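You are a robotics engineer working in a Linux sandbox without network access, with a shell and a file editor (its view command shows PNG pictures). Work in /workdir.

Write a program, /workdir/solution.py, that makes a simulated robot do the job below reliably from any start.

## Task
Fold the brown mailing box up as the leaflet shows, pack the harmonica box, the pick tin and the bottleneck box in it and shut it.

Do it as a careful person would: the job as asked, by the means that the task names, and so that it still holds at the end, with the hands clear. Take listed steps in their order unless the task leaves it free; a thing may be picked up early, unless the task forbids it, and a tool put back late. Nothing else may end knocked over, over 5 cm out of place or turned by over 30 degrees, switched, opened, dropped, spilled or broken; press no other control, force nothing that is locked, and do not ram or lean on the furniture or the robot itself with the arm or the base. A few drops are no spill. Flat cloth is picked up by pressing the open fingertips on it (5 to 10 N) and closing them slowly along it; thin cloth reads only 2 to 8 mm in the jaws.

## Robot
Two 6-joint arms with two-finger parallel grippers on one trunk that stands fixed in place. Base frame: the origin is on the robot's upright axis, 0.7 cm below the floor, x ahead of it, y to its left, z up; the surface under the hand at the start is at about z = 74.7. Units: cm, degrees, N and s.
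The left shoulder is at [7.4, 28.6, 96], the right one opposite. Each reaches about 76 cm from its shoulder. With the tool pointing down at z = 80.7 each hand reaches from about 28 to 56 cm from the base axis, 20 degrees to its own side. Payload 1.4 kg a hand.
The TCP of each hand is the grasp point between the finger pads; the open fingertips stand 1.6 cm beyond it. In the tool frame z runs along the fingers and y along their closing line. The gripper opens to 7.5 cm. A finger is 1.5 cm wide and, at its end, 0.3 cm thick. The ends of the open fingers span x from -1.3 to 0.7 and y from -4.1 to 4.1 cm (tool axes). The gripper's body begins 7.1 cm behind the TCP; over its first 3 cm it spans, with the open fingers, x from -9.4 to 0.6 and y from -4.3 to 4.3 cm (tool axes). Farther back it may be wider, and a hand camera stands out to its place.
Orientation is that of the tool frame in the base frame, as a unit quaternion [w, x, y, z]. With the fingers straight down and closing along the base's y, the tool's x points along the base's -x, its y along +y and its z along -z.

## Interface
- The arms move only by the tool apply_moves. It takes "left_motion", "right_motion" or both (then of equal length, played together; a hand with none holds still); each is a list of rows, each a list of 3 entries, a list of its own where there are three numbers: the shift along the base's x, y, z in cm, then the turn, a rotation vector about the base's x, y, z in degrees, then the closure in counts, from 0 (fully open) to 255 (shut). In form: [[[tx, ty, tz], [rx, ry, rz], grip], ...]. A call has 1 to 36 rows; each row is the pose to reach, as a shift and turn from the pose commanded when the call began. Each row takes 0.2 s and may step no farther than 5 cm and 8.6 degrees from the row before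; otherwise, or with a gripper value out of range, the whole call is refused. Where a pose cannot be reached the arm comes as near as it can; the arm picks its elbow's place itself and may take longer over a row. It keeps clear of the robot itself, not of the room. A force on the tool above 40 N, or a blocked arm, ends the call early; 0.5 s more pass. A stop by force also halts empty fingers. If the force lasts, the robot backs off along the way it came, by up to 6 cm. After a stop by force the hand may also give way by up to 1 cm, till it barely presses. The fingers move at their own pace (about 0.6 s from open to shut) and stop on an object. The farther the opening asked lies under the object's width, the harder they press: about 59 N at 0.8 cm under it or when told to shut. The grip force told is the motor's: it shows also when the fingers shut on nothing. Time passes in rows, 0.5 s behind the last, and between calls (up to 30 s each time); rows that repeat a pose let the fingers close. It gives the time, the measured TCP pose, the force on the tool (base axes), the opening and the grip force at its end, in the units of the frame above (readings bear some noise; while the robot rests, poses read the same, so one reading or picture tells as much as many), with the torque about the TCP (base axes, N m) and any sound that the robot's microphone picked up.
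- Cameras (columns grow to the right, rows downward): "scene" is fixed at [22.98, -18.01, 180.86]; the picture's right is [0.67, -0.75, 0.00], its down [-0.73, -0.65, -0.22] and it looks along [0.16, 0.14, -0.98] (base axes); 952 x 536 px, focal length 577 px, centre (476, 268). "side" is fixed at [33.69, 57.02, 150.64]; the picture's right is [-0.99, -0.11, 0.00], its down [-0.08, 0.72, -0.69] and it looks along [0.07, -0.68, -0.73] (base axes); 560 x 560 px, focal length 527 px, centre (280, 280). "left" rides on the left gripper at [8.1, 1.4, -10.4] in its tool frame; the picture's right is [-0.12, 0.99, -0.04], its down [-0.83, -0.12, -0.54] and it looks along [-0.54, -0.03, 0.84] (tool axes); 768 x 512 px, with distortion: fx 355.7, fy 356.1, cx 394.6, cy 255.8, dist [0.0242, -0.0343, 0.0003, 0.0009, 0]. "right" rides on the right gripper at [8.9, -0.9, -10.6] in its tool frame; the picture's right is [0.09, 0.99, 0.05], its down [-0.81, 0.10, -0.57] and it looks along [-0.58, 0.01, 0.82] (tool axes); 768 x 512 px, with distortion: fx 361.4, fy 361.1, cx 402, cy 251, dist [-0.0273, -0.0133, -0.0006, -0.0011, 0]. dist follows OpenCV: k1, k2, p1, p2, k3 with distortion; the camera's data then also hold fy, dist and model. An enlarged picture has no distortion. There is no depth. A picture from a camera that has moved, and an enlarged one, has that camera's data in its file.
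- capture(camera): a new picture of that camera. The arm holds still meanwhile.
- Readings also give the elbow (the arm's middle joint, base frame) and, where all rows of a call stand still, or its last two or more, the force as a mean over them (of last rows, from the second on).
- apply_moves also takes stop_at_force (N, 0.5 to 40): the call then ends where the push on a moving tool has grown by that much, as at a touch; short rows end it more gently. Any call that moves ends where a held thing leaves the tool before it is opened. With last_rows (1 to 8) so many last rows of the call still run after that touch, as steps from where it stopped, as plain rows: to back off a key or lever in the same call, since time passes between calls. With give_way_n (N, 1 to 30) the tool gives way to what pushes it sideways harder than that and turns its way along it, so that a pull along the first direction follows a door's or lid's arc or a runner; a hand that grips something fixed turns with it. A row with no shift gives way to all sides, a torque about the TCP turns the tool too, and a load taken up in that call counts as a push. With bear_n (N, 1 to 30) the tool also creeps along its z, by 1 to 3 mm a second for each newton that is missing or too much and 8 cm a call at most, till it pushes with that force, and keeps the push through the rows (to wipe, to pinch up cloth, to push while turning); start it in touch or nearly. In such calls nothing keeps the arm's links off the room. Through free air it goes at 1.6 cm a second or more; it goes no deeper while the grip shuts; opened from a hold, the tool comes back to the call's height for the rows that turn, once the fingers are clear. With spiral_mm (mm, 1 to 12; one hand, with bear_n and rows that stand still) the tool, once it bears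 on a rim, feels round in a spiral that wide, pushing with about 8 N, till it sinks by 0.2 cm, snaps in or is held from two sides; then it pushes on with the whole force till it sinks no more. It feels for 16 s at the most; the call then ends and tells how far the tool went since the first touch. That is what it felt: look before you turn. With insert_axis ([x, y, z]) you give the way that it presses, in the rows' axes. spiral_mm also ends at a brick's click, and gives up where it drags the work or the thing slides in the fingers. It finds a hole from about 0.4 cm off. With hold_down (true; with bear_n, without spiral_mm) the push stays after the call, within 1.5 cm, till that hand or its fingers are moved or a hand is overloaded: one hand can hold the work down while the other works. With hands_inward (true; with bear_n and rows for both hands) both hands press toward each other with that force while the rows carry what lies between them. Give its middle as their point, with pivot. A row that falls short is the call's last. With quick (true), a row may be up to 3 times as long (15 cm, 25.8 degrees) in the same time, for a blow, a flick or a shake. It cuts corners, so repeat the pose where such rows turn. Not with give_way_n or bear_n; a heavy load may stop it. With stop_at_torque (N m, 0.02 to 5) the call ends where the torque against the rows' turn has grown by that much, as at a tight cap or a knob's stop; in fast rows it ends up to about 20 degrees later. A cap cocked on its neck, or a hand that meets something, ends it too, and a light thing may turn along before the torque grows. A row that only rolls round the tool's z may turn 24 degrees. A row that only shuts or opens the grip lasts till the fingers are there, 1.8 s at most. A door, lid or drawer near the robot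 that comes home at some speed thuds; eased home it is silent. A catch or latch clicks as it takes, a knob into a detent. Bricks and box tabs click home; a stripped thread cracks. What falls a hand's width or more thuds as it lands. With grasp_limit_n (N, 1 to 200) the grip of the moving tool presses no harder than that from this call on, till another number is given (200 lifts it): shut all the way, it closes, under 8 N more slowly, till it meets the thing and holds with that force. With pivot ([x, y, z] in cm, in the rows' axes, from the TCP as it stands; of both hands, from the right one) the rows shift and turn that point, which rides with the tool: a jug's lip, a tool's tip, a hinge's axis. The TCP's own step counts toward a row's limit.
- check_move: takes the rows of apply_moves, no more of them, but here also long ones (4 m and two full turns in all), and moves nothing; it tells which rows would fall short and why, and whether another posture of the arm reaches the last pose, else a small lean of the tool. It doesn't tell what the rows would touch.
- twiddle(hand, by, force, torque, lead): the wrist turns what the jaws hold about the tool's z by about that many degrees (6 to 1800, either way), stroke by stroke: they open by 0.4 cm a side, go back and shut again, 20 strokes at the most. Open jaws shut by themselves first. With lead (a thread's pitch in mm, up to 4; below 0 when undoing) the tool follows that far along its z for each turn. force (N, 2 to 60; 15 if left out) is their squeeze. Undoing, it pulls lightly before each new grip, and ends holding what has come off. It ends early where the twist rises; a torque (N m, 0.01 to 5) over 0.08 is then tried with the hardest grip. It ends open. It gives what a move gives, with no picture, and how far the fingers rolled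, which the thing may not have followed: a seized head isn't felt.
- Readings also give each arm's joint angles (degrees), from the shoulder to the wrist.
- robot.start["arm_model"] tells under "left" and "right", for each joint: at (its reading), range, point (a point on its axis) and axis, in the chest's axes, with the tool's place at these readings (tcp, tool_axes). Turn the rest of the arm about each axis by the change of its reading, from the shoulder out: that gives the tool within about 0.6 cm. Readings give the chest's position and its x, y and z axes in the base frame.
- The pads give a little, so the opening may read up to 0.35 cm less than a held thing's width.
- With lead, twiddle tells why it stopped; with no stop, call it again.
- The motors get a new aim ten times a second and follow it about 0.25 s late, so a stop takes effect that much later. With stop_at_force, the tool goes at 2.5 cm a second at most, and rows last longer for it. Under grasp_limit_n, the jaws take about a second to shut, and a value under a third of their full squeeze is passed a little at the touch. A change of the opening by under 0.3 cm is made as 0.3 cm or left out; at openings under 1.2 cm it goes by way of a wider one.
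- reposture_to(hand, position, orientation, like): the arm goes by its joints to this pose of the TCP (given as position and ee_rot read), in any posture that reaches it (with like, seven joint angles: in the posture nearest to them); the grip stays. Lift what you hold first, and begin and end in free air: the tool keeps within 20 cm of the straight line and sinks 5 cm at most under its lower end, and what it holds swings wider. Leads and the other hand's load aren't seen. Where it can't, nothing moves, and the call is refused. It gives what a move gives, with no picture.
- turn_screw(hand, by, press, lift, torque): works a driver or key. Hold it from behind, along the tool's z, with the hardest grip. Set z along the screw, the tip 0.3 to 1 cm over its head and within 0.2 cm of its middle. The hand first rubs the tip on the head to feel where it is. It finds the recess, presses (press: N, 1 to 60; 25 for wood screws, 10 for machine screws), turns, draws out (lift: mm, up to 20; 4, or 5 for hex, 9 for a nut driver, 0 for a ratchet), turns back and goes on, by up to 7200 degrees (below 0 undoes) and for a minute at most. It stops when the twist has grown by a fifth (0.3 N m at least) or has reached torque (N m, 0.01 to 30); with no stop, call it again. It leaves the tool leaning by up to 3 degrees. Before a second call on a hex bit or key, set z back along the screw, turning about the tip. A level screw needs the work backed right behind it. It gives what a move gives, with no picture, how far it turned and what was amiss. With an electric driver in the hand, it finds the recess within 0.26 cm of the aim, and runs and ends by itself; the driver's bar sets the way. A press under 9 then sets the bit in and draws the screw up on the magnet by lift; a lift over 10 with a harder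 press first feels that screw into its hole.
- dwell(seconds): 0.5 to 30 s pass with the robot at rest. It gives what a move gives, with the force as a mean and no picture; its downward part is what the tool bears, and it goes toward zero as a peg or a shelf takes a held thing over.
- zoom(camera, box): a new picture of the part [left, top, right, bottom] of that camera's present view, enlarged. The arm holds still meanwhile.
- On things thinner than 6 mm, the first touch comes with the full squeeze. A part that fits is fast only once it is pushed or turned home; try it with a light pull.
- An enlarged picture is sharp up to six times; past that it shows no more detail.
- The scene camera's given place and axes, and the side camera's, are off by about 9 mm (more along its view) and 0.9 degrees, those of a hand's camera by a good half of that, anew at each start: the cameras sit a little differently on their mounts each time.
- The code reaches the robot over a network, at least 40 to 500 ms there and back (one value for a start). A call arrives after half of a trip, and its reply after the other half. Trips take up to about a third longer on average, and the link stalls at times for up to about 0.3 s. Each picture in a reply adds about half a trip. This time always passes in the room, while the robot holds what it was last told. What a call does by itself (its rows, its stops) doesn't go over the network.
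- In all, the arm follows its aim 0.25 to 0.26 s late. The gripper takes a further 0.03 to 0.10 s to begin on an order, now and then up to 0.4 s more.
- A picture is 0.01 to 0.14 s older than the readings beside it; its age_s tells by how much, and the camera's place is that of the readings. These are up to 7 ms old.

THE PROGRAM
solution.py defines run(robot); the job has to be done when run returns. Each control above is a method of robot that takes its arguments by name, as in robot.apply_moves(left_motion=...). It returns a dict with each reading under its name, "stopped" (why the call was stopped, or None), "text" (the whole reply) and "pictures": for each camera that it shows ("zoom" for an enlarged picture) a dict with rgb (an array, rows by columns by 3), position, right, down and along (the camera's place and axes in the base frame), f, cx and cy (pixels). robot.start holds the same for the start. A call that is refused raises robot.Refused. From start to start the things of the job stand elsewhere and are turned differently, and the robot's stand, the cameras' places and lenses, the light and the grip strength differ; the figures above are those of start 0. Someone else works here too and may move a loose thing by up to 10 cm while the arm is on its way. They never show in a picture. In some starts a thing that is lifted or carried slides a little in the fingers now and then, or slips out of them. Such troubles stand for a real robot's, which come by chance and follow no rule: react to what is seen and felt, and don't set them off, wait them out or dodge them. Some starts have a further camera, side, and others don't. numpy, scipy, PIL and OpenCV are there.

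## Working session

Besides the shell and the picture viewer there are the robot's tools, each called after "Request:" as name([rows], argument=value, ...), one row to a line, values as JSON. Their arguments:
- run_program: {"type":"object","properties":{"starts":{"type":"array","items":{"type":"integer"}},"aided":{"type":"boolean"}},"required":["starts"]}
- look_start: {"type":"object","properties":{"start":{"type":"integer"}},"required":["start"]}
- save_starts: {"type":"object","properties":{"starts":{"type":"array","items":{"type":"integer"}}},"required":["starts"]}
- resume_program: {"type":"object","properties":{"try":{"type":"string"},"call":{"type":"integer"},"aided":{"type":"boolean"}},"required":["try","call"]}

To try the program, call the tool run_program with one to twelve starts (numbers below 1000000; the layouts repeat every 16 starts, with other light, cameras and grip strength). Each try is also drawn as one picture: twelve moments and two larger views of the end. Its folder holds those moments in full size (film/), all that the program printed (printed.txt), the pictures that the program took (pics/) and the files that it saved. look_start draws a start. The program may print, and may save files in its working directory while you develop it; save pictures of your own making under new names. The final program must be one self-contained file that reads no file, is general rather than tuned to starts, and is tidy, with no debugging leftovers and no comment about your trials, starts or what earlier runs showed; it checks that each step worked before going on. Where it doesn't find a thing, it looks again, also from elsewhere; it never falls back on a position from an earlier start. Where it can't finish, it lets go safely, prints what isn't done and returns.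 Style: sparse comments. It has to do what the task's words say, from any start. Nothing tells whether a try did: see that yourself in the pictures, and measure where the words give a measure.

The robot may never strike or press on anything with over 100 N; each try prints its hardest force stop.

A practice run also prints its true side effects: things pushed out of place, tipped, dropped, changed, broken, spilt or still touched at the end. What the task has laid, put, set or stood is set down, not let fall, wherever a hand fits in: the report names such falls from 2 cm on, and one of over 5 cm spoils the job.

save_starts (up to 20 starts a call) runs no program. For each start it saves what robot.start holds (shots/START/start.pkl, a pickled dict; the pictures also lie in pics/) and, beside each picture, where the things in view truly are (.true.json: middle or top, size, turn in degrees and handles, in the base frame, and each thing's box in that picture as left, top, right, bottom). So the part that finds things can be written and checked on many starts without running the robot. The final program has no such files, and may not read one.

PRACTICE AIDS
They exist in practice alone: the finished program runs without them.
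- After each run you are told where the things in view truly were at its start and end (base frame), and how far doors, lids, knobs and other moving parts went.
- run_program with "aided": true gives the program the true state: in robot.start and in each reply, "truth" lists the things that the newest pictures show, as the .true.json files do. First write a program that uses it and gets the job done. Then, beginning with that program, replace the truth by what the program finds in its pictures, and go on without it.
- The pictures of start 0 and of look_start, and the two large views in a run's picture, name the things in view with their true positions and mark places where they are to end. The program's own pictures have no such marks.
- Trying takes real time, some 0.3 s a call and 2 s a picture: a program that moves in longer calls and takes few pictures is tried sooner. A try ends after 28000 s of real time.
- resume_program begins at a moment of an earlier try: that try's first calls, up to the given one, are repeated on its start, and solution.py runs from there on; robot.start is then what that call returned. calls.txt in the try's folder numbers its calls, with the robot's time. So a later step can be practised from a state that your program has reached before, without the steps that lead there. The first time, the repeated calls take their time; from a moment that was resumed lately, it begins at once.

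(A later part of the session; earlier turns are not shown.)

```bash
cd /workdir && cat src/plan.py
```

```text
# ---------------------------------------------------------------- planning

TIP_BALLS, FINGER_BALLS = 12, 52
HOLD = force(-12 * EZ)
FAIR = 0.25
Option = collections.namedtuple('Option', 'score cost stroke arm grip hold')
Stage = collections.namedtuple('Stage', 'T opening angles floor press', defaults=({}, np.eye(4), 0))


def lean(degrees):
    return turned(-EX, degrees)


def spot(out, up, inward=0.0):
    """A hand's frame beside a crease, with the jaws across it and leaning `inward`."""
    return shifted(0, out, -up) @ lean(inward)


def on_flap(angle, radius):
    """The frame of a hand that holds a flap by its faces, `radius` from the crease."""
    return lean(angle - 90) @ shifted(z=-radius)


def grips(places, tilts, cost):
    """Ways to set the hand in a frame: along its x, tilted about the closing line, either way round."""
    ways = list(itertools.product(places, tilts, (0, 180)))
    return (np.array([shifted(x) @ turned(EY, tilt) @ turned(EZ, flip) for x, tilt, flip in ways]),
            np.array([cost(x, tilt) for x, tilt, _ in ways]))


def pokes():
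    """Ways to point shut fingers at a spot from above."""
    tilts = [(0, 0)] + list(itertools.product((20, 38), range(0, 360, 45)))
    Rs = np.array([rot(EZ, way) @ rot(EX, tilt) @ rot(EZ, roll) @ DOWN for tilt, way in tilts for roll in range(0, 360, 45)])
    return pose(R=Rs)


def gap(balls, others):
    (P, r), (Q, s) = balls, others
    Q, s = Q.reshape(-1, 3), np.broadcast_to(s, Q.shape[:-1]).ravel()
    return ((cdist(P.reshape(-1, 3), Q) - s).min(1).reshape(P.shape[:-1]) - r).min(-1)


def hand_at(arm, T, opening):
    balls = hand_balls(opening, arm.camera)
    return moved(T, balls[:, :3]), balls[:, 3]


def nearest(distances, held):
    """The least of these distances; the fingers may touch what is `held`."""
    for name in distances.keys() & held:
        distances[name][..., :FINGER_BALLS] = np.inf
    return np.min(list(distances.values()), 0)


def room(balls, box, floor=None, held=()):
    """How far balls are from the table and the box. In the blank's frame, if the floor's pose in it is given."""
    P, r = balls
    distances = box.distances(P, floor)
    distances['table'] = P[..., 2] - (box['z'] if floor is None else 0)
    return (nearest(distances, held) - r)[..., TIP_BALLS if held else 0:].min(-1)


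class Stroke:
    """A hand's work on the box: its stages in the frame `base`, the grips to choose from and the panels it touches."""

    def __init__(self, base, stages, ways, held, back_off=4.0, helper=None, only=None):
        self.base, self.stages, (self.grips, self.costs) = base, stages, ways
        self.held, self.back_off, self.helper, self.only = held, back_off, helper, only
        first = base @ stages[0].T @ self.grips @ shifted(z=-back_off)
        self.poses = np.stack([first] + [stage.floor @ base @ stage.T @ self.grips for stage in stages], 1)
        self.rooms = self.shuns = None

    def room(self, arm, box):
        if self.rooms is None:
            self.rooms = np.min([room(hand_at(arm, self.poses[:, i], stage.opening), box.but(stage.angles), stage.floor, self.held)
                                 for i, stage in enumerate(self.stages[:1] + self.stages)], 0)
        return 0.5 + self.rooms


class Planner(Rig):
    """Scores are in cm of clearance, or the like of it; 1 is ample and 0 is none."""

    lid_spread = False

    def clear_of_things(self, balls, held=(), floor=None):
        """How far balls are from the things on the table; the box's contents go with it if its floor is given a pose."""
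        P, r = balls
        inside = P if floor is None else moved(self.box.T @ inv(floor), P)
        distances = {name: prism.distance(inside if name in self.contents else P) for name, prism in self.things.items()}
        return (nearest({**distances, 'far': 0 * P[..., 0] + 30}, held) - r).min(-1)

    def scores(self, arm, stroke, box):
        poses = box.T @ stroke.poses
        scores = np.minimum(arm.ease(poses).min(1), 1)
        if scores.max() <= 0:
            return scores
        limits = [scores, stroke.room(arm, box)]
        for i, stage in enumerate(stroke.stages, 1):
            hand = hand_at(arm, poses[:, i], stage.opening)
            limits += [self.clear_of_things(hand, stroke.held, box.T @ stage.floor) / 1.5]
            if stage.press:
                limits += [arm.ease(Posture(arm.side, poses[:, i]).pushing(force(-stage.press * EZ))),
                           -self.table.beside(hand[0][:, :TIP_BALLS]).max(1) / 2]
        if self.other(arm).holding:
            limits += [(gap(self.bulk(arm, poses), self.bulk(self.other(arm), self.other(arm).holding.on(box))).min(1) - 1) / 4]
        if stroke.shuns is not None:
            limits += [(gap(self.bulk(arm, poses[:, -1]), self.bulk(self.other(arm), stroke.shuns)) - 1) / 4]
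        return np.min(limits, 0)

    def bulk(self, arm, T=None):
        return arm.bulk(Posture(arm.side, arm.pose if T is None else T))

    def way_cost(self, arm, T):
        return np.abs(Posture(arm.side, T).q - Posture(arm.side, arm.pose).q).max(-1) / 1000

    def options(self, stroke, box):
        """The best grips for a stroke; where it needs a helper, each with the best hold of the other hand."""
        for arm in [arm for arm in self.arms if not arm.holding and stroke.only in (None, arm)]:
            scores = self.scores(arm, stroke, box)
            costs = stroke.costs + self.way_cost(arm, box.T @ stroke.poses[:, 0])
            best = [i for i in np.argsort(costs - scores) if scores[i] > 0]
            if best and not stroke.helper:
                yield Option(scores[best[0]], costs[best[0]], stroke, arm, stroke.grips[best[0]], None)
            elif best:
                holds, poses, hold_scores, hold_costs = self.holds(self.other(arm), stroke, box)
                helper, radii = self.bulk(self.other(arm), box.T @ poses)
                for i in best[::len(best) // 20 + 1]:
                    worker = self.bulk(arm, box.T @ stroke.poses[i])[0].reshape(poses.shape[1], -1, len(radii), 3)
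                    apart = np.min([gap((helper[:, k], radii), (balls, radii)) for k, balls in enumerate(worker)], 0)
                    both = np.minimum(np.minimum(hold_scores, scores[i]), (apart - 1) / 4)
                    j = np.argmax(both - hold_costs - (both <= 0))
                    yield Option(both[j], hold_costs[j] + costs[i], stroke, arm, stroke.grips[i], holds[j])

    def choose(self, strokes, box):
        options = [option for stroke in strokes for option in self.options(stroke, box) if option.score > 0]
        return max(options, key=lambda o: o.score - o.cost - (o.score < FAIR), default=Option(0, 0, None, None, None, None))

    def holds(self, arm, stroke, box):
        """The ways in which `arm` can steady the box: grips, poses, scores and costs. By default shut fingers press on it."""
        if isinstance(stroke.helper, Stroke):
            ways = stroke.helper
            return ways.grips, ways.poses, self.scores(arm, ways, box), ways.costs + self.way_cost(arm, box.T @ ways.poses[:, 0])
        states = [box.but(stage.angles) for stage in stroke.stages[::-2]]
        points = block((-5.5, 0, 5.5), (-5.5, 0, 6.5), [0.3])
        for name, ys in (('lid', (17, 24)), ('front', [-12])):
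            if name in stroke.helper and all(abs(state[n]) < 4 for state in states for n in lineage(name)):
                points += block((-4.5, 4.5), ys, [0.3])
        poses = np.concatenate(np.array([pose(p) for p in points])[:, None] @ pokes())
        scores = np.minimum(arm.ease(Posture(arm.side, box.T @ poses).pushing(HOLD)), arm.ease(box.T @ poses @ shifted(z=-4)))
        keep = np.argsort(-scores)[:max((scores > 0).sum(), 1)]
        poses, scores = poses[keep], np.minimum(scores[keep], 1)
        for state in states:
            scores = np.minimum(scores, room(hand_at(arm, poses, 0), state, np.eye(4), ['floor']) * 1.5)
        stays = np.abs(box.T @ poses - arm.aim).max((1, 2)) < 1
        stays &= self.way_cost(arm, box.T @ poses) < 0.008
        return poses, poses[:, None], scores, self.way_cost(arm, box.T @ poses) + 0.5 * (1 + poses[:, 2, 2]) + 0.2 * ~stays

    def lid_room(self, T):
        """How far from other things and the robot's shelf the lid would lie, while it is raised and laid on the table."""
        outline = self.box.but({'tip': 0, 'back': 0, 'lid': 0}).outline()
        P = moved(T, outline[outline[:, 1] > 14.7])
        return np.minimum(self.clear_of_things((P, 0)), P[..., 0].min(-1) - 14) if self.lid_spread else np.inf

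    def places(self):
        """The poses that the box can be slid to, each with its way there; those first where both hands reach all round it."""
        box = self.box
        here, step = V(*(box[key] for key in PLACE)), V(2, 3, 10)
        low, high = np.int32((V((25, -22, here[2] - 205), (51, 43, here[2] + 205)) - here) / step)
        cells = np.array(sorted(block(*map(range, np.minimum(low, 0), np.maximum(high, 0) + 1)), key=any))
        goals = here + cells * step
        T = pose(goals * [1, 1, 0] + box['z'] * EZ, from_rotvec(goals * EZ))
        outline = moved(T, box.but({'tip': 0, 'back': box['back'] - box['tip'] / 3}).outline())
        support = self.table.beside(moved(T, np.array(block((-4, 4), (-13, 14), [0]) + [(0, 29, 0)]))).max(1)
        shelf = (outline[..., 0] + 7 * (outline[..., 2] < box['z'] + 2.5)).min(1) - 15
        limits = [self.clear_of_things((outline, 0), floor=T) - 0.3, shelf, 65 - outline[..., 0].max(1), -support]
        good = (limits[0] > 0.5) & (self.lid_room(T) > 1.3)
        for arm in [arm for arm in self.arms if arm.holding]:
            limits += [arm.ease(T @ arm.holding.held) - 0.1]
            good &= (arm.ease(T @ arm.holding.held @ shifted(z=-5)) > 0) & (arm.ease(T @ inv(box.T) @ arm.holding.on(box)) > FAIR)
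        free = np.all([limit > min(limit[0] - 0.1, 0) for limit in limits], 0)
        goals, good, tree = goals[free], (good & (np.min(limits, 0) > 0))[free], KDTree(cells[free])
        lengths, before = dijkstra(tree.sparse_distance_matrix(tree, 1.8, output_type='coo_matrix'), indices=0, return_predecessors=True)
        boxes = [box.but(dict(zip(PLACE, goal))) for goal in goals]
        for i in np.argsort(lengths):
            boxes[i].way = boxes[before[i]].way + [boxes[i]] if before[i] >= 0 else []
        off = np.column_stack([goals[:, 0] - 40, goals[:, 1] + 5 * cosd(goals[:, 2]), wrap(goals[:, 2], 180) / 4])
        return [boxes[i] for i in np.argsort(norm(off, axis=1) + 1.2 * lengths) if good[i] and lengths[i] < np.inf]

    def place_for(self, rate, score):
        """A place for the box that rates well, or None if none beats this score."""
        best = None
        for rank, box in enumerate(self.places()):
            there = rate(box)
            if there > score + 0.05:
                best, score = box, there
            if best and score > max(0.75 - rank / 400, 0.5):
                break
        return best

    def route(self, arm, goal, opening, load=None):
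        """Poses on a clear way to `goal`, or None. `load` is what the hand holds, as balls in its frame."""
        def blend(at):
            return np.maximum(1 - np.abs(at[:, None] - np.arange(4)), 0)
        ends, box, rng = np.array([arm.aim, goal]), self.box, np.random.default_rng(0)
        q = Posture(arm.side, ends).q
        shares = np.r_[np.linspace(0, 1, 8, False), np.linspace(1, 2, 26, False), np.linspace(2, 3, 9)]
        seeds = Posture(arm.side, np.array([[shifted(z=max(box['z'] + height - T[2, 3], 0)) @ T for T in ends]
                                            for height in (0, 7, 12, 18, 26, 34)])).q
        for scatter, count, slack in ((0, 1, 0.1), (10, 6, 0.3), (25, 12, 0.4), (10, 8, 0.5), (20, 12, 0.7), (6, 8, 1.0)):
            vias = np.concatenate([seeds + (k > 0) * scatter * rng.normal(size=seeds.shape) * V(1, 0.5, 0.5, 1, 1, 2) for k in range(count)])
            knots = np.array([[q[0], *pair, q[1]] for pair in np.clip(vias, [-140, -60, 48, -77, -75, -108], [140, 100, 160, 77, 75, 108])])
            T = hand_pose(arm.side, blend(shares) @ knots)
            hand, bulk = hand_at(arm, T, max(opening, arm.opening)), self.bulk(arm, T)
            parts = [hand, (bulk[0][..., 4:, :], bulk[1][4:])] + ([(moved(T, load[0]), load[1])] if load else [])
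            clear = np.min([np.minimum(room(part, box), self.clear_of_things(part)) for part in parts]
                           + [6 * arm.ease(T), gap(bulk, self.bulk(self.other(arm))) - 1.5], 0)
            turn = np.degrees(norm(np.diff(T[..., :3, :3], axis=1), axis=(2, 3)) / 1.414)
            rows = np.cumsum(np.maximum(norm(np.diff(T[..., :3, 3], axis=1), axis=2) / 3.8, turn / 7.2), 1)
            rows = np.pad(rows, ((0, 0), (1, 0)))
            needed = np.minimum(np.minimum(clear[:, :1] + 0.5 * rows, clear[:, -1:] + 0.5 * (rows[:, -1:] - rows)) - 0.4, 2.0)
            short = np.maximum(needed - clear, 0).max(1)
            ranks = np.argsort(rows[:, -1] + 40 * short)
            i, seeds = ranks[0], knots[ranks[:6], 1:3] if scatter else seeds
            if short[i] < slack:
                return [*hand_pose(arm.side, blend(np.interp(steps(0, rows[i, -1], 1), rows[i], shares)[1:-1]) @ knots[i]), goal]
        return None

    def travel(self, arm, goal, opening=None, load=None):
        opening = arm.wanted_opening if opening is None else opening
        self.let_up(arm)
        way = self.route(arm, goal, opening, load)
        if way is None or gap(self.bulk(arm, goal), self.bulk(self.other(arm))) < 2:
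            self.park(self.other(arm))
            way = self.route(arm, goal, opening, load)
        if way is None or not self.move(arm, [(T, opening) for T in way], step=4.4, turn=8):
            raise Mishap('the %s hand found no clear way' % arm.name)
        self.regain(arm)

    def park(self, arm):
        if arm.holding:
            return
        self.let_up(arm)
        goal = pose((17, 54 * arm.side, 99), rot(EZ, 50 * arm.side) @ DOWN)
        if norm(goal - arm.aim) > 1:
            self.move(arm, [(T,) for T in self.route(arm, goal, arm.opening) or [arm.aim]], step=4.4, turn=8)

    def let_up(self, arm):
        """Takes a hand off the blank that it has been steadying."""
        if arm.push.any():
            self.move(arm, [(None, None, NO_PUSH), (arm.aim @ shifted(z=-4),)])

    def steady(self, arm, hold):
        T = self.box.T @ hold
        if not (arm.push.any() and self.way_cost(arm, T) < 0.008 and norm(T - arm.aim) < 2):
            self.travel(arm, T @ shifted(z=-4), 0)
            self.move(arm, [(T @ shifted(z=-1),), (T,), (None, None, HOLD)], step=1.5)
```

```bash
cd /workdir && sed -n 1,260p src/job.py
```

```text
# ---------------------------------------------------------------- folding

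WALL, LID = PANELS['front'].reach, PANELS['lid'].reach
PRESS = 26
BROKEN, RAISED, TIPPED = 7, 38, 48
CATCHES = ((0, -3, 19, 5), (3, -4, 24, 7), (0, -5, 17, 5), (-3, -2, 28, 9))


def kept(angle):
    """The angle that a crease springs back to."""
    return 0.59 * angle


def flap_of(name, tilt, best=0):
    """A flap's length and the ways to set a hand across its crease."""
    span = 6 if 'side' in name else 4
    return PANELS[name].reach, grips(steps(-span, span, 2), np.linspace(-tilt, tilt, 5), lambda x, t: abs(x - best) / (20 if best else 50) + 8 * abs(t) / tilt ** 2)


def ear_grips(crease):
    up = np.sign(crease[2, 0])
    return grips([0.85 * up], up * np.arange(-135, -44, 15), lambda x, t: abs(abs(t) - 90) / 150)


def closing(angle, length=LID):
    """A finger behind the lid when that stands at this angle from the table. Past upright the other one backs the box."""
    back = min(angle - np.interp(angle, [20, 60], [0, 10]), 90)
    tilt, opening = np.interp(angle, [20, 100], [-45, -35]), np.interp(angle, [100, 120], [0, 7.4])
    bite = np.interp(angle, [50, 100, 125], [2, 5.5, 8.6]) if angle < 125 else length + np.interp(angle, [150, 157], [5, 5.8]) / cosd(angle)
    along = max(angle, 104 + tilt)
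    out, up = WALL * heading(back) + length * heading(angle) - bite * heading(along) + 0.2 * heading(angle - 90)
    return Stage(spot(out, up, tilt) @ shifted(y=opening / 2), opening, {'back': back, 'lid': angle - back})


def righting(back, lid):
    """A finger low on a lid that has sprung open, so that it rights the back wall and hardly bends the lid."""
    out, up = WALL * heading(back) + 2.2 * heading(back + lid - 5)
    return Stage(spot(out, up, -35) @ shifted(y=3.7), 7.4, {'back': back, 'lid': lid})


def tucking(angle, flap, tilt=-30):
    """The jaws round the lid's front edge, one fingertip on the flap and one on the lid, seen from the front crease."""
    out, up = V(-18.3, WALL + HALF_CARD) + LID * heading(180 - angle) + 2.7 * heading(183 - angle - flap)
    return Stage(spot(out, up, tilt) @ shifted(y=-2.2), 4.4, {'back': 90, 'lid': angle - 90, 'flap': flap})


FRONT_PANELS = lineage('inner') + ['front ear+', 'front ear-']
ROLLED = {**dict.fromkeys(lineage('front ear+') + lineage('front ear-'), 89), 'front': 90, 'top': 80, 'inner': 100}
SPRUNG = [{'front': front, 'top': top, 'inner': inner, 'side+': sides, 'side-': sides}
          for front, sides in ((56, 78), (88, 66)) for top, inner in ((8, 5), (52, 8), (48, 65))]
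SHUT = dict(back=89, lid=92, flap=86)
AJAR = [dict(zip(SHUT, angles)) for angles in ((86, 81, 88), (87, 86, 42), (56, 55, 52), (54, 38, 56))]
MIDDLE_GRIPS = grips((-1.5, 0, 1.5), range(-40, 41, 10), lambda x, t: abs(x) / 20 + abs(t) / 100)
FRONT_GRIP = spot(-0.33, 1.8)
WALL_GRIP, WALL_STOP = spot(-0.33, 3.4), spot(0.2, 3.8, -40)
ON_LID = spot(-0.3, 6.1, 10) @ shifted(y=-2.2)


class Work:
    """A hand set for a stroke."""

    def __init__(self, rig, stroke, arm, grip):
        self.rig, self.stroke, self.arm, self.grip = rig, stroke, arm, grip
        self.helper = self.held = None

    @property
    def base(self):
        return self.rig.box.T @ self.stroke.base

    def at(self, T):
        return self.base @ T @ self.grip

    @property
    def before(self):
        return self.at(self.stroke.stages[0].T) @ shifted(z=-self.stroke.back_off)

    @property
    def now(self):
        return inv(self.base) @ self.arm.pose @ inv(self.grip)

    @property
    def height(self):
        return -self.now[2, 3]

    def on(self, box):
        """Where a hand that holds the box is when the box lies so."""
        return box.frames()['floor'] @ self.held

    def push(self, out, up, lever=(0, 0, 0)):
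        R = self.base[:3, :3]
        return force(R @ V(0, out, -up), R @ lever)

    def arrive(self):
        self.rig.travel(self.arm, self.before, self.stroke.stages[0].opening)

    def follow(self, path, **options):
        if not self.rig.move(self.arm, path, **options):
            raise Mishap('the %s hand was stopped' % self.arm.name)
        if self.rig.holder and self.rig.holder.arm.empty:
            raise Mishap('the box has slipped')

    def move(self, path, **options):
        self.follow([(None if w[0] is None else self.at(w[0]), *w[1:]) for w in path], **options)

    def go(self, T=None, opening=None, push=None, **options):
        self.move([(T, opening, push)], **options)

    def leave(self, opening):
        self.go(None, opening, NO_PUSH)
        self.rig.go(self.arm, self.arm.aim @ shifted(z=-self.stroke.back_off), step=2)


class Folder(Finder):
    misses = 0

    @property
    def holder(self):
        return self.left.holding or self.right.holding

    def begin(self, *strokes, rate=None):
        """Slides the box to where one of these strokes can be made, if need be, and sets a hand for it."""
        first_hold, rate = self.holder, rate or (lambda box: self.choose(strokes, box).score)
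        for _ in range(4 * bool(self.walls())):
            score = rate(self.box) * (self.lid_room(self.box.T) > 0.3)
            goal = score < FAIR and self.place_for(rate, score)
            if goal:
                self.carry(goal.way)
            elif score < FAIR / 2 and first_hold and self.holder is first_hold:
                self.change_hold(strokes[0])
            else:
                break
        rate(self.box)
        return self.set_hands(self.choose(strokes, self.box))

    def set_hands(self, option):
        """Brings a hand before its stroke, and the other to the box if the stroke needs that."""
        _, _, stroke, arm, grip, hold = option
        if arm is None:
            raise Mishap('no hand reaches')
        work, planned = Work(self, stroke, arm, grip), self.box.T
        work.arrive()
        if isinstance(stroke.helper, Stroke):
            work.helper = Work(self, stroke.helper, self.other(arm), hold)
            work.helper.arrive()
            self.look([work.helper.arm.name])
        elif not stroke.helper:
            self.park(self.other(arm))
        if not self.look([arm.name]):
            self.review(arm)
            if not self.look([arm.name]):
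                self.belief.distrust(arm)
                self.look([arm.name])
        if norm(between(planned, self.box.T) / [4, 4, 4, 1, 1, 1]) > 2:
            raise Mishap('the box has moved')
        if hold is not None and not work.helper:
            self.steady(self.other(arm), hold)
        self.home_in(arm, work.before)
        return work

    def break_crease(self, name):
        """One fingertip pins the blank while the other catches the flap's edge, and the hand rolls over the first."""
        def rolled(angle, width):
            return spot(reach - width, 0.3, angle) @ shifted(y=width / 2 - angle / 120)

        def pinning(lever, inward, angle=0):
            return work.push(-inward, -PRESS, -lever * lean(angle)[:3, 1])
        along, tilt, squeeze, inward = CATCHES[self.misses % len(CATCHES)]
        reach, ways = flap_of(name, 15, along)
        astride = Stage(spot(reach / 2 - 0.4, HALF_CARD, tilt), reach + 2.2, press=PRESS)
        work = self.begin(Stroke(self.box.crease(name), [astride, Stage(rolled(32, 6), 6, {name: 38}, press=PRESS)],
                                 ways, [name], 1.6))
        self.expect({name: 16})
        work.move([(astride.T,), (None, None, pinning(0.3, 0))], step=0.8)
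        work.move([(None, reach + 2.2 - 2.4 * u, pinning(2.5 * u, inward * u)) for u in steps(0.2, 1, 0.16)], rest=1, grasp_limit_n=squeeze)
        width = work.arm.opening
        here = shifted(*(work.now - rolled(0, width))[:2, 3])
        work.move([(here @ rolled(a, width), reach - 1, pinning(width / 2, inward * (1 - a / 34), a)) for a in 34 * steps(0, 1, 0.07) ** 1.5], rest=3)
        work.leave(FULL_OPENING)
        self.review(work.arm)
        self.misses = self.misses + 1 if self.box[name] < BROKEN else 0

    def stand_up(self, name, angle):
        """Shuts the jaws on a slightly raised flap, which stands it up, and leans it on to `angle`."""
        reach, ways = flap_of(name, 30)
        edge = reach * cosd(self.box[name])
        down = spot(edge + 0.7, 0, -3) @ shifted(y=-3.5)
        work = self.begin(Stroke(self.box.crease(name), [Stage(down, 7, press=8), Stage(on_flap(angle, 2.5), 0.3, {name: angle})],
                                 ways, [name], 3.5))
        self.expect({name: kept(angle) - 6})
        work.move([(down, None, work.push(0, -4)), (spot(edge / 2 - 0.8, 0, -3), edge, work.push(0, -7))], step=1, grasp_limit_n=55)
        path = [(spot(np.interp(w, [0, 2.8, 5], [0.5, 2.4, 1.7]), np.interp(w, [0, 3], [1.6, 0])), w * (w > 1.2)) for w in steps(edge, 0, 0.45)]
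        work.move(path)
        work.go(spot(0, 2.0), 0, work.push(0, -2), rest=4)
        radius = work.height
        path = [(on_flap(a, radius),) for a in steps(90, angle, 7)]
        work.move(path, rest=3)
        work.move(path[::-1])
        edge = reach * cosd(kept(angle))
        work.go(spot(edge / 2, radius), edge + 2.5)
        work.leave(edge + 2.5)
        self.review(work.arm, 1.5)

    def overbend(self, name, angle):
        """One fingertip pins the blank while the other shuts and draws a raised flap far past upright."""
        def bending(a):
            tilt = min((a - start) * 0.8, 34, (187 - a) * 0.8)
            width = (pin * cosd(tilt) + reach * cosd(a - tilt) + HALF_CARD if a < 90 + tilt
                     else (pin * sind(a) + HALF_CARD * (1 + cosd(a))) / sind(a - tilt))
            return Stage(spot(-pin, HALF_CARD, tilt) @ shifted(y=width / 2), width, {name: a}, press=24)

        def pressing(stage):
            return stage.T, stage.opening, work.push(-3, -stage.press, -stage.T[:3, 1] * stage.opening / 2)
        reach, ways = flap_of(name, 20)
        start = self.box[name]
        pin = min(7.2 - reach * cosd(start), reach + 0.9, 3.6 if name == 'top' else 6)
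        down = Stage(spot(reach * cosd(start) + 0.9, HALF_CARD) @ shifted(y=-3.75), FULL_OPENING)
        work = self.begin(Stroke(self.box.crease(name), [down] + [bending(a) for a in steps(start, angle, 40)], ways, [name], 6))
        self.expect({name: kept(angle) - 3})
        work.move([(shifted(z=-0.5) @ down.T,), (spot(3.75 - pin, 0.6),)], step=1.5)
        path = [pressing(bending(a)) for a in steps(start, angle, 8)]
        work.move(path, step=1, rest=5, grasp_limit_n=30)
        self.hold()
        work.move(path[:len(path) // 4:-1], step=1)
        work.go(shifted(y=0.7) @ bending(start + 20).T, FULL_OPENING, NO_PUSH)
        work.leave(FULL_OPENING)
        self.review(work.arm)

    def walls(self):
        return [name for name in ('side+', 'side-', 'front') if self.box[name] > (80 if name == 'front' else RAISED)]

    def wall_holds(self, floors, bends=None):
        """The strokes that take a wall and go with the floor through these places, which bend creases by `bends`."""
        box, strokes = self.box, []
        for name in self.walls():
            edge, grip = WALL * cosd(box[name]), FRONT_GRIP if name == 'front' else on_flap(88, 1.8)
            stages = [Stage(spot(edge / 2 + grip[1, 3], 1.6), abs(edge) + 3)]
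            stages += [Stage(grip, 1 if bends else 4, bend, floor) for floor, bend in zip(floors, bends or itertools.repeat({}))]
            ways = grips((-6.9, -5, -2.6, 0, 2.6, 5, 6.9), range(-54, 55, 9), lambda x, t: abs(t) / 200)
            strokes += [Stroke(box.crease(name), stages, ways, FRONT_PANELS if name == 'front' else [name], 5.5)]
        return strokes

    def take(self, work):
        """The hand takes a wall by its faces and keeps it."""
        work.go(work.stroke.stages[0].T, step=1.5)
        work.go(work.stroke.stages[1].T, 0, grasp_limit_n=55, rest=4)
        work.held = work.stroke.base @ shifted(z=1.8 - work.height) @ work.stroke.stages[1].T @ work.grip
        work.arm.holding = work
        return work

    def release(self, work):
        work.arm.holding = None
        work.leave(4.5)
        self.review(work.arm, 1.5)

    def rock(self, work, name, first, last):
        """Tips the held box over a crease, which the table then bends."""
        work.follow([(self.box.T @ PANELS[name].bent(-tip) @ work.held, None, force(-min(tip / 4, 4) * EZ))
                     for tip in steps(first, last, 5)], rest=2)
```

```bash
cd /workdir && sed -n 260,500p src/job.py
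```

```text
                     for tip in steps(first, last, 5)], rest=2)

    def carry(self, whole_way):
        """Slides the box through these places, in as many holds as it takes. A tipped box is set upright meanwhile."""
        holder, way, tip = self.holder, whole_way, self.box['tip']
        while not holder:
            option = self.choose(self.wall_holds([inv(self.box.T) @ box.T for box in [self.box] + way[::-3]]), self.box)
            if option.score > FAIR or len(way) < 2:
                break
            way = way[:len(way) * 3 // 4]
        work = holder or self.take(self.set_hands(option))
        self.park(self.other(work.arm))
        if tip > 5:
            self.lay_lid(0)
        work.held = inv(self.box.T) @ work.arm.aim if holder else work.held
        self.move(work.arm, [(box.T @ work.held,) for box in way], step=1.6, turn=3.5)
        end = work.arm.aim
        self.home_in(work.arm, end, 0.4)
        self.belief.x[[0, 1, 3]] += between(self.box.T, end @ inv(work.held))[[3, 4, 2]]
        if holder:
            self.review(work.arm, 1.5)
        else:
            self.release(work)
        if tip > 5:
            self.lay_lid(TIPPED)
        if len(way) < len(whole_way):
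            self.carry(whole_way[len(way):])

    def fold_ear(self, name, angle):
        start, side = self.box[name], PANELS[name].parent
        base = self.box.but({side: 88}).crease(name)
        around = Stage(shifted(z=3.6 * cosd(self.box[side])) @ on_flap(start, 4.3), 4)
        stages = [Stage(on_flap(a, 4.3), 0.3, {name: a, side: 88}) for a in np.linspace(start, angle, 6)]
        work = self.begin(Stroke(base, [around] + stages, ear_grips(base), [name], 4, NAMES))
        self.expect({name: kept(angle)})
        work.go(around.T, step=1.5)
        work.go(None, 0, grasp_limit_n=20)
        work.move([(on_flap(a, 4.3),) for a in steps(start, angle, 7)], rest=5)
        self.hold()
        work.move([(on_flap(a, 4.3),) for a in steps(angle, kept(angle), 7)])
        work.leave(3)
        self.review(work.arm, 0.3)

    def tipping(self, name):
        tips = (0, 20, 38, 55)
        return self.wall_holds([PANELS[name].bent(-tip) for tip in tips], [{name: tip} for tip in tips])

    def lift_front(self):
        work = self.take(self.begin(*self.tipping('front')))
        self.expect({'front': 25})
        self.rock(work, 'front', 0, 55)
        self.hold()
        self.rock(work, 'front', 55, 0)
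        self.release(work)

    def roll_front(self):
        """The back of a finger lifts the front wall and folds the inner wall over the ears; the jaws press it home."""
        def lifting(front):
            slope = front + fold
            tilt, bite = min(slope / 2 - 55, 0), np.interp(slope, [50, 90], [2.0, 1.5])
            out, up = WALL * heading(front) + 5.53 * heading(slope) - bite * heading(max(slope, 104 + tilt))
            return Stage(spot(out + 0.2, up, tilt), 0, {'front': front})

        def rolling(slope):
            out, up = V(-0.3, WALL + 0.1) + np.interp(slope, [125, 180], [3.9, 1.3]) * heading(slope)
            opening = np.interp(slope, [95, 145], [0.6, 3.5])
            T = spot(out, up, np.interp(slope, [90, 150], [-10, 0])) @ shifted(y=opening / 2)
            return Stage(T, opening, dict(front=90, top=slope - 90))

        def reached():
            _, out, down = (work.now @ shifted(y=-work.arm.opening / 2))[:3, 3]
            return 90 + atand(-0.3 - out, -down - WALL - 0.1)
        fold = self.box['top'] + self.box['inner']
        fold *= fold > 20
        rise = [lifting(a) for a in steps(self.box['front'], 90, 12)]
        start = rise[0]._replace(T=shifted(0, 1.4, -0.8 * (fold > 0)) @ rise[0].T)
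        shut = Stage(spot(-0.33, 1), 1, ROLLED, press=22)
        work = self.begin(Stroke(self.box.crease('front'), [start] + rise[1::2] + [rolling(a) for a in steps(100, 180, 25)] + [shut],
                                 MIDDLE_GRIPS, lineage('inner'), 4, ['floor']))
        self.expect(ROLLED, *SPRUNG)
        work.go(start.T)
        work.move([(s.T, 0, work.push(*2 * heading(s.angles['front'] + fold + 90))) for s in rise], step=1.2)
        for newtons in range(5, 14):
            slope = reached()
            if slope < 138:
                work.go(*rolling(slope + 15)[:2], work.push(*newtons * heading(slope + 112)), step=1.2)
        for slope, newtons in ((155, 10), (168, 13), (180, 16)):
            work.go(*rolling(slope)[:2], work.push(*newtons * heading(168 + 0.6 * slope)), step=1.2)
        work.go(spot(-0.7, WALL), None, work.push(-3, -12), step=0.4, rest=2)
        self.lock_front(work)

    def press_front(self):
        """Takes hold again of a front wall that is rolled but has not clicked."""
        astride = Stage(spot(-0.33, 1.5), 3, press=22)
        work = self.begin(Stroke(self.box.crease('front'), [astride], MIDDLE_GRIPS, FRONT_PANELS, 5.5))
        self.expect(ROLLED, *SPRUNG)
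        work.go(astride.T, step=1.5)
        self.lock_front(work)

    def lock_front(self, work):
        for _ in range(2):
            self.seat_tabs(work)
            if self.clicks:
                self.belief.lock(ROLLED)
                self.outcomes = UNCHANGED
                break
        work.leave(2.5)
        if not self.clicks:
            self.park(self.other(work.arm))
            self.overlook(work.arm, self.box.at(0, -9, 5), 0)
        self.review(work.arm, 0.5)

    def seat_tabs(self, work):
        """Wedges the inner wall down, squeezes the double wall, and bears on it with an easing grip till the tabs click."""
        for _ in range(5):
            outer = np.interp(work.height, [4.3, 5], [0.3, 1])
            if work.height > 1.8:
                work.go(spot(outer - 1.4, work.height - 0.1), 2.8, work.push(-1, -4))
                work.go(spot(outer / 2 - 1.4, max(work.height - 1.6, 1.5)), outer + 2.8, work.push(0, -7), step=0.8)
        work.go(spot(-0.33, 1.4), 0, work.push(0, -2), step=0.4, rest=6, grasp_limit_n=55)
        if 0.55 < work.arm.opening < 1.15:
            work.go(spot(-0.33, work.height), 0, work.push(0, -28), rest=3)
            for squeeze in (24, 20, 17, 14):
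                if not self.clicks and work.height > 0.7:
                    work.go(rest=4, grasp_limit_n=squeeze)
            work.go(None, 0, NO_PUSH)
        work.move([(None, 2), (spot(-0.33, 2.5),)])

    def lid_hand(self, box):
        return self.right if cosd(box['yaw']) < 0 else self.left

    def lid_holds(self):
        strokes = self.tipping('back')
        for stroke in strokes:
            stroke.costs = stroke.costs + (stroke.poses[:, -1] @ V(0, 0, -15, 1))[:, 1] / 30
            stroke.only = self.other(self.lid_hand(self.box))
        return strokes

    def take_for_lid(self):
        return self.holder or self.take(self.begin(*self.lid_holds()))

    def change_hold(self, stroke):
        """Takes the box anew, where it suits a stroke on the lid that the present hold can't bring it to."""
        def rate(box):
            arm = self.lid_hand(box)
            scores = self.scores(arm, stroke, was.but({key: box[key] for key in PLACE}))
            for hold in holds:
                hold.only, hold.shuns = self.other(arm), box.T @ stroke.poses[scores.argmax()]
            return scores.max() > 0 and min(scores.max(), self.choose(holds, box).score)
        was = self.box
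        if was['tip'] > 5:
            self.lay_lid(0)
        self.release(self.holder)
        holds = self.lid_holds()
        self.take(self.begin(*holds, rate=rate))
        if was['tip'] > 5:
            self.lay_lid(TIPPED)

    def lift_back(self):
        holder = self.take_for_lid()
        self.expect({'back': 20})
        self.rock(holder, 'back', 0, 55)
        self.hold()
        self.rock(holder, 'back', 55, 0)
        self.review(holder.arm)

    def push_lid(self, pushes, helper=None):
        """Sets a finger behind the lid, ready to push it through these stages."""
        out, up = WALL * (heading(self.box['back']) - heading(pushes[0].angles['back']))
        first = Stage(spot(out + 1.5, up - 0.8) @ pushes[0].T, pushes[0].opening)
        return self.begin(Stroke(self.box.crease('back'), [first] + pushes[1:], MIDDLE_GRIPS, lineage('flap'), 3, helper))

    def raise_back(self):
        self.take_for_lid()
        start, length = self.box['back'] + self.box['lid'], LID + PANELS['flap'].reach
        work = self.push_lid([closing(a, length) for a in steps(start, 98, 18)])
        self.expect({'back': 38, 'lid': 0})
        work.move([(work.stroke.stages[0].T,)] + [(closing(a, length).T,) for a in steps(start, 98, 5)], step=2)
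        self.hold()
        work.move([(closing(a, length).T,) for a in steps(98, 28, 5)], step=2)
        work.leave(0)
        self.review(work.arm)

    def lay_lid(self, tip):
        """Tips the held box back so that the lid lies on the table, or with `tip` 0 sets it upright again."""
        holder, was = self.take_for_lid(), self.box['tip']
        self.park(self.other(holder.arm))
        self.expect({'tip': tip, 'back': tip, 'lid': 0} if tip else {'back': 30, 'lid': 0})
        if not tip:
            self.belief.expect('tip', 0, 0.01)
        self.rock(holder, 'back', was, tip)
        self.review(holder.arm)

    def shut(self):
        """One hand lowers the lid, whose wings go in by themselves. The other holds the box, then tucks in the flap."""
        back, lid, flap = self.box['back'], self.box['lid'], min(self.box['flap'], 60)
        if lid < 25:
            rise, hold = [closing(a) for a in np.linspace(back + lid, 115, 21)], (WALL_GRIP, 2.6)
        else:
            rise, hold = [righting(a, lid) for a in np.linspace(back, 93, 6)], (WALL_STOP, 0)
        low, angle = closing(157), np.clip(back + lid, 160, 166)
        above = tucking(angle - 4, flap)
        holds = [Stage(*hold, stage.angles) for stage in rise[::5]] + [Stage(WALL_STOP, 0, closing(148).angles)]
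        holds += [above._replace(T=shifted(z=-2) @ above.T), tucking(169, 99), Stage(ON_LID, 4.4, SHUT)]
        ways = grips((-3, -1.5, 0, 1.5, 3), range(-40, 41, 10), lambda x, t: abs(x) / 20 + abs(t) / 100)
        work = self.push_lid(rise[::5] + [closing(148), low, low, low],
                             Stroke(self.box.crease('front'), holds, ways, FRONT_PANELS + ['flap', 'lid']))
        helper = work.helper
        self.expect(SHUT, *AJAR)
        helper.move([hold, (None, 0, HOLD / 3 * (lid < 25))], step=1.5, rest=3, grasp_limit_n=30)
        work.move([stage[:2] for stage in work.stroke.stages[:1] + rise], step=2)
        if lid < 25:
            helper.move([(None, 0, NO_PUSH), (shifted(y=-0.7) @ WALL_GRIP, 2.4), (WALL_STOP @ shifted(y=-1.2),)])
        work.move([closing(a)[:2] for a in steps(max(115, 93 + lid), 150, 4)])
        helper.move([(WALL_STOP @ shifted(0, -helper.arm.opening / 2, -2.5),), (spot(6, 6.5, -30), 0)], step=1.5)
        work.move([closing(a)[:2] for a in steps(150, 157, 4)])
        self.home_in(work.arm, work.at(low.T))
        helper.move([(spot(4, 13, -30),), holds[-3][:2]])
        self.home_in(helper.arm, helper.at(holds[-3].T))
        self.tuck(helper, angle, flap)
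        work.move([(closing(a).T,) for a in steps(157, 105, 8)])
        work.leave(None)
        self.review(helper.arm, 1.5)

    def tuck(self, work, angle, flap):
        """Bends the flap in and brings the lid down with it. Only if the flap passes the front wall is the lid pressed home."""
        work.go(tucking(angle + 2, flap).T, step=0.7)
        for newtons in (4, 6, 8):
            work.move([(tucking(angle, flap + u * (102 - flap)).T, None, work.push(-newtons * u, -1)) for u in steps(0.2, 1, 0.16)], step=0.7)
            work.move([(tucking(170, 100, tilt).T, None, work.push(-newtons, -4, (0, -2, 1))) for tilt in (-30, -18)], step=0.7, rest=2)
            if work.height < 7:
                work.go(ON_LID, None, work.push(0, -8, -2.2 * EY), turn=5, rest=4)
                self.hold()
                break
        work.go(spot(4, 12, -30), None, NO_PUSH, step=1.5)
```

```bash
cd /workdir && cat src/pack.py
```

```text
# ---------------------------------------------------------------- packing

SLOTS = {'harmonica box': (0, 4.2, 180), 'pick tin': (-3.9, -2.4, 30), 'bottleneck box': (3.1, -2.7, 30)}
GENTLE = 9
FLIP, HERE, ABOVE = turned(EX, 180), np.eye(4), shifted(z=-7.5)


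def item_grips(item, along=0.2, aside=12):
    """Ways to take a thing by its width, up to a share `along` it from its middle and leaning `aside`."""
    if item.round:
        ways = list(itertools.product([0], range(0, 360, 15), (0, 15, 30, 40, 46, 51), {12 - aside, 0, aside - 12}))
    else:
        ways = list(itertools.product(V(-along, 0, along) * item.size[0], (0, 180), range(-20, 51, 10), steps(-aside, aside, 12)))
    return (np.array([shifted(x, 0, -1.4 - abs(tilt) / 150) @ turned(EZ, yaw) @ lean(side) @ turned(-EY, tilt) @ shifted(z=1)
                      for x, yaw, tilt, side in ways]),
            np.array([abs(x) / 12 + abs(tilt) / 200 + abs(side) / 70 for x, _, tilt, side in ways]))


def drawing_grips(tilts, rolls, way, cost):
    ways = list(itertools.product(range(0, 360, 10), tilts, rolls))
    poses = np.array([turned(EZ, yaw) @ turned(-EY, tilt) @ turned(EZ, roll) for yaw, tilt, roll in ways])
    return poses, np.array([cost + tilt / 150 for _, tilt, _ in ways]) + poses[:, :3, 2] @ way / 4


def slot(item, arrangement):
    """The poses on the box's floor that a thing may have when the three are turned and mirrored so."""
    (x, y, step), (turn, mirror) = SLOTS[item.name], arrangement
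    return [turned(EZ, turn) @ lying(mirror * x, y, 2 * HALF_CARD, yaw) for yaw in range(0, 360, step)]


class Packer(Folder):
    arrangements = list(itertools.product((0, 90, 180, 270), (1, -1)))

    def in_box(self, item):
        return inv(self.box.T) @ item.T

    def unpacked(self):
        return [item for item in self.items if item.name not in self.contents]

    def slots(self, item):
        """The places for a thing in the arrangement begun with, or if they are taken, the roomiest of all in the box."""
        def clearance(T):
            P = moved(T, np.concatenate([item.corners * share for share in (1, 0.6, 0.2)]))
            return min([7.8 - np.abs(P[:, :2]).max()] + [prism.beside(moved(box, P)).min() for prism in taken])
        box, taken = self.box.T, [other.prism for other in self.items if other.name in self.contents]
        free = [T for each in self.arrangements for T in slot(item, each) if clearance(T) > 0.2]
        anywhere = [lying(x, y, 2 * HALF_CARD, yaw) for x, y, yaw in block(range(-5, 6), range(-5, 6), range(0, 360, 45)) if not free]
        return free or [T for T in sorted(anywhere, key=clearance)[-24:] if clearance(T) > 0]

    def plans(self, item, box, least=FAIR):
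        """The ways to take a thing while the box lies so, each with a stroke that sets it down in that same grip."""
        def stroke(T, opening, back_off, which):
            stages = [Stage(ABOVE, opening), Stage(HERE, opening)]
            return Stroke(T @ FLIP, stages, (ways[which], costs[which]), [item.name, 'board', 'floor'], back_off)
        (ways, costs), width = item_grips(item), item.size[1]
        for arm, (play, extra) in itertools.product(self.arms, ((3.2, 0), (1.8, 0.3))):
            take = stroke(inv(box.T) @ item.T, min(width + play, FULL_OPENING), 3, ...)
            take_scores = self.scores(arm, take, box)
            good = take_scores >= least
            for T in self.slots(item) if good.any() else []:
                put = stroke(T, width + 1.2, 0, good)
                scores = np.minimum(self.scores(arm, put, box), take_scores[good])
                i = np.argmax(scores - put.costs - (scores < least))
                if scores[i] >= least:
                    yield Option(scores[i], put.costs[i] + extra, take, arm, put.grips[i], None), put

    def place_for_packing(self):
        """Where the box should lie so that most of the things can be put in, or None if no place will do."""
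        places, best, most = self.places(), None, 0
        for rank, box in enumerate(places[:30:3] + places[30::20][:60]):
            count = sum(any(self.plans(item, box)) for item in self.unpacked())
            if count > most:
                best, most = box, count
            if best and most + rank / 20 >= len(self.unpacked()):
                break
        return best

    def approach(self, item, option):
        """Brings the hand over a thing and looks whether it still lies there."""
        work, was = Work(self, option.stroke, option.arm, option.grip), item.T
        work.arrive()
        self.park(self.other(work.arm))
        if not self.spot(item, item.place, [work.arm.name, 'scene']):
            self.find(item)
            work.arrive()
        turn = 0 if item.round else wrap(between(was, item.T)[2], 180)
        if norm((item.T - was)[:3, 3]) > 2 or abs(turn) > 12:
            raise Mishap('the %s has moved' % item.name)
        item.lay(pose(item.place, rot(EZ, turn) @ was[:3, :3]))
        work.stroke.base = self.in_box(item) @ FLIP
        close = shifted(z=-3.5) @ work.stroke.stages[1].T
        work.go(close)
        self.home_in(work.arm, work.at(close))
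        return work

    def pack(self, item, option, put):
        work = self.approach(item, option)
        work.go(HERE, step=1)
        work.go(None, 0, grasp_limit_n=GENTLE, rest=5)
        try:
            work.go(ABOVE, step=1.5)
            self.deliver(item, Work(self, put, work.arm, work.grip))
        except Mishap:
            self.deliver(item, work)
            raise
        self.arrangements = [each for each in self.arrangements if norm((slot(item, each)[0] - put.base)[:3, 3]) < 0.7]
        self.review(work.arm, 0.3)
        self.find(item, work.arm)
        if np.abs(moved(self.in_box(item), item.corners)[:, :2]).max() < 7.9:
            self.contents[item.name] = self.in_box(item)

    def deliver(self, item, work):
        """Sets a thing down at the end of a stroke, if the hand still has it."""
        arm, load, item.prism = work.arm, moved(inv(work.grip) @ FLIP, item.corners), None
        if arm.opening > 1.5:
            self.travel(arm, work.at(ABOVE), 0, (load, np.zeros(len(load))))
            with contextlib.suppress(Mishap):
                self.review(arm, 0.2)
        if arm.opening > 1.5:
            work.go(ABOVE)
            self.home_in(arm, work.at(ABOVE))
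            work.move([(shifted(z=-1),), (HERE, None, work.push(0, -3))], step=1, rest=2)
            self.go(arm, None, arm.opening + 1.3, NO_PUSH, rest=2)
            self.go(arm, work.at(ABOVE), step=1.5)
            item.lay(work.base @ FLIP)

    def drawings(self, item, arm):
        """Strokes that draw a thing nearer, in the jaws or hooked by the fingertips; from the box's wall, by its top."""
        def stroke(start, shift, ways, opening=0, press=0):
            stages = [Stage(pose(start + offset), opening, press=press) for offset in (-6 * EZ, 0 * EZ, shift)]
            return Stroke(self.in_box(item) @ FLIP, stages, ways, [item.name, 'board'], 3, only=arm)
        (length, width, height), inside = item.size, PANELS['floor'].beside(self.in_box(item)[:3, 3]) < 0
        best = unit(((self.box.at(0, 0, 0) if inside else V(6, 30 * arm.side, 0)) - item.place) * [1, 1, 0]) @ (item.T @ FLIP)[:3, :3]
        if inside:
            return [stroke(-height * EZ, 2.5 * best, drawing_grips((0, 20), (-100, 0, 100), best, 0), press=3)]
        strokes = [stroke(0 * EZ, 5 * best, item_grips(item, 0.36, 24), min(width + 1.8, FULL_OPENING))]
        for swerve in (0, 55, -55):
            way = rot(EZ, swerve) @ best
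            edge = -way * width / 2 if item.round else V(0.25 * length, -width / 2, 0) * np.sign(way)
            if item.round or abs(way[1]) > 0.5:
                ways = drawing_grips((45, 51, 57), (-100, 100), best, 0.7 + abs(swerve) / 80)
                strokes += [stroke(edge + (0.9 - height) * EZ - 2.2 * way, 8 * way, ways)]
        return strokes

    def draw(self, items):
        """Shifts a thing that can't be taken where it lies: from the box's wall, or toward the robot."""
        options = [(self.choose(self.drawings(item, self.left) + self.drawings(item, self.right), self.box), item) for item in items]
        option, item = max(options, key=lambda pair: pair[0].score - pair[1].place[0] / 100)
        if option.arm is None:
            raise Trouble('no hand reaches the %s' % item.name)
        work = self.approach(item, option)
        _, start, end = work.stroke.stages
        work.go(start.T, step=0.8)
        work.go(None, 0, work.push(0, -start.press), grasp_limit_n=GENTLE, rest=5)
        work.go(end.T, step=0.7, rest=2)
        work.move([(None, start.opening, NO_PUSH), (shifted(z=-8) @ end.T,)], step=1.5)
        item.lay(work.base @ end.T @ inv(start.T) @ FLIP)
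        self.find(item, work.arm)

    def pack_next(self):
        for item in self.items:
            if item.name in self.contents:
                item.lay(self.box.T @ self.contents[item.name])
            elif not item.prism:
                self.find(item)
        for item in self.unpacked():
            plans = list(self.plans(item, self.box, FAIR / 2))
            if plans:
                return self.pack(item, *max(plans, key=lambda plan: plan[0].score - plan[0].cost))
        place = self.place_for_packing()
        if place and place.way:
            self.carry(place.way)
        else:
            self.draw(self.unpacked())


# ---------------------------------------------------------------- the job

class Job(Packer):
    def until(self, done, act, tries=3):
        for _ in range(tries):
            if done():
                break
            try:
                act()
            except Mishap:
                self.recover()
        return done()

    def bend(self, name, wanted, least, act, tries=3):
        """Works on a crease till it stays at the wanted angle, or at the least that will do."""
        if not self.until(lambda: self.box[name] >= wanted, act, tries) and self.box[name] < least:
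            raise Trouble('the %s stays at %d degrees' % (name, self.box[name]))

    def let_go(self, arm):
        """Sets down the box if the hand holds it, and takes the hand off whatever it may touch."""
        work, arm.holding = arm.holding, None
        if work:
            self.park(self.other(arm))
            with contextlib.suppress(Mishap):
                if not arm.empty:
                    self.rock(work, 'back', self.box['tip'], 0)
            self.belief.loosen(['back'], abs(self.box['tip']) / 3)
            self.belief.expect('tip', 0, 0.01)
        self.go(arm, None, None, NO_PUSH)
        if work or arm.opening > arm.wanted_opening + 0.12:
            self.go(arm, None, min(arm.opening + 2.5, FULL_OPENING), rest=2)
        if arm.tip[2] < self.box['z'] + 10:
            self.go(arm, arm.aim @ shifted(z=-6), step=1.5)

    def clear_hands(self):
        for arm in sorted(self.arms, key=lambda arm: bool(arm.holding)):
            self.let_go(arm)
        for arm in self.arms:
            self.park(arm)

    def recover(self):
        self.clear_hands()
        self.belief.loosen(PLACE, 2)
        self.belief.loosen(NAMES[1:], 3)
        outcomes = [(odds or -5, angles) for odds, angles in self.outcomes]
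        for again, cameras in enumerate(self.vantages([self.box.at(0, 0, 8)])):
            if again and self.look(cameras, outcomes, 30 if again > 1 else 14):
                self.outcomes = UNCHANGED
                return
        raise Trouble('the box is not to be seen')

    def raise_flap(self, name, lean_to, bend_to, wanted, least):
        def act():
            if PANELS[name].parent == 'lid' and self.box['tip'] < 35:
                self.lay_lid(TIPPED)
            elif self.box[name] < BROKEN:
                self.break_crease(name)
            elif self.box[name] < RAISED:
                self.stand_up(name, lean_to)
            else:
                self.overbend(name, bend_to)
        self.bend(name, wanted, least, act, 14)

    def handier_first(self, kind):
        return sorted((kind + '+', kind + '-'), key=lambda name: abs((self.box.T @ self.box.crease(name))[0, 3] - 41))

    def fold_sides(self):
        for name in self.handier_first('side'):
            self.raise_flap(name, 125, 152, 74, 68)

    def fold_ears(self):
        for side in '+-':
            self.bend('front ear' + side, 70, 65, lambda: self.fold_ear('front ear' + side, 132))
        for side in '+-':
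            self.bend('back ear' + side, 84, 76, lambda: self.fold_ear('back ear' + side, 152))

    def fold_front(self):
        def act():
            if self.box['front'] > 80 and self.box['top'] + self.box['inner'] > 150:
                self.press_front()
            else:
                self.roll_front()
        self.bend('front', 15, 10, self.lift_front)
        if not self.until(lambda: self.clicks, act, 5):
            raise Trouble('the tabs have not clicked')

    def fold_back(self):
        self.lid_spread = True
        self.bend('back', 12, 9, self.lift_back)
        self.bend('back', 30, 20, self.raise_back)

    def fold_wings(self):
        self.raise_flap('flap', 108, 108, 48, 42)
        for name in self.handier_first('wing'):
            self.raise_flap(name, 125, 160, 84, 80)
        self.lid_spread = False
        self.until(lambda: not self.holder, self.set_down)

    def set_down(self):
        self.lay_lid(0)
        place = self.place_for_packing()
        if place and place.way:
            self.carry(place.way)
        self.release(self.holder)

    def pack_all(self):
        for arm in self.arms:
            self.park(arm)
        for item in self.items:
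            self.find(item)
        if not self.until(lambda: not self.unpacked(), self.pack_next, 24):
            raise Trouble('the %s is not in the box' % self.unpacked()[0].name)
        self.items = []

    def shut_lid(self):
        if not self.until(lambda: self.box['back'] + self.box['lid'] > 177 and self.box['flap'] > 65, self.shut, 5):
            raise Trouble('the lid stays open')


def run(robot):
    job = Job(robot)
    todo = [('find the blank', job.survey), ('fold up the sides', job.fold_sides), ('fold in the ears', job.fold_ears),
            ('roll the front wall', job.fold_front), ('fold up the back wall', job.fold_back),
            ('fold the wings and the flap', job.fold_wings), ('pack the three things', job.pack_all), ('shut the lid', job.shut_lid)]
    try:
        while todo:
            todo[0][1]()
            todo.pop(0)
    except (Trouble, robot.Refused, ValueError, IndexError, np.linalg.LinAlgError, cv2.error) as trouble:
        print('Not done: %s (%s).' % (', '.join(name for name, _ in todo), trouble))
    job.clear_hands()
```

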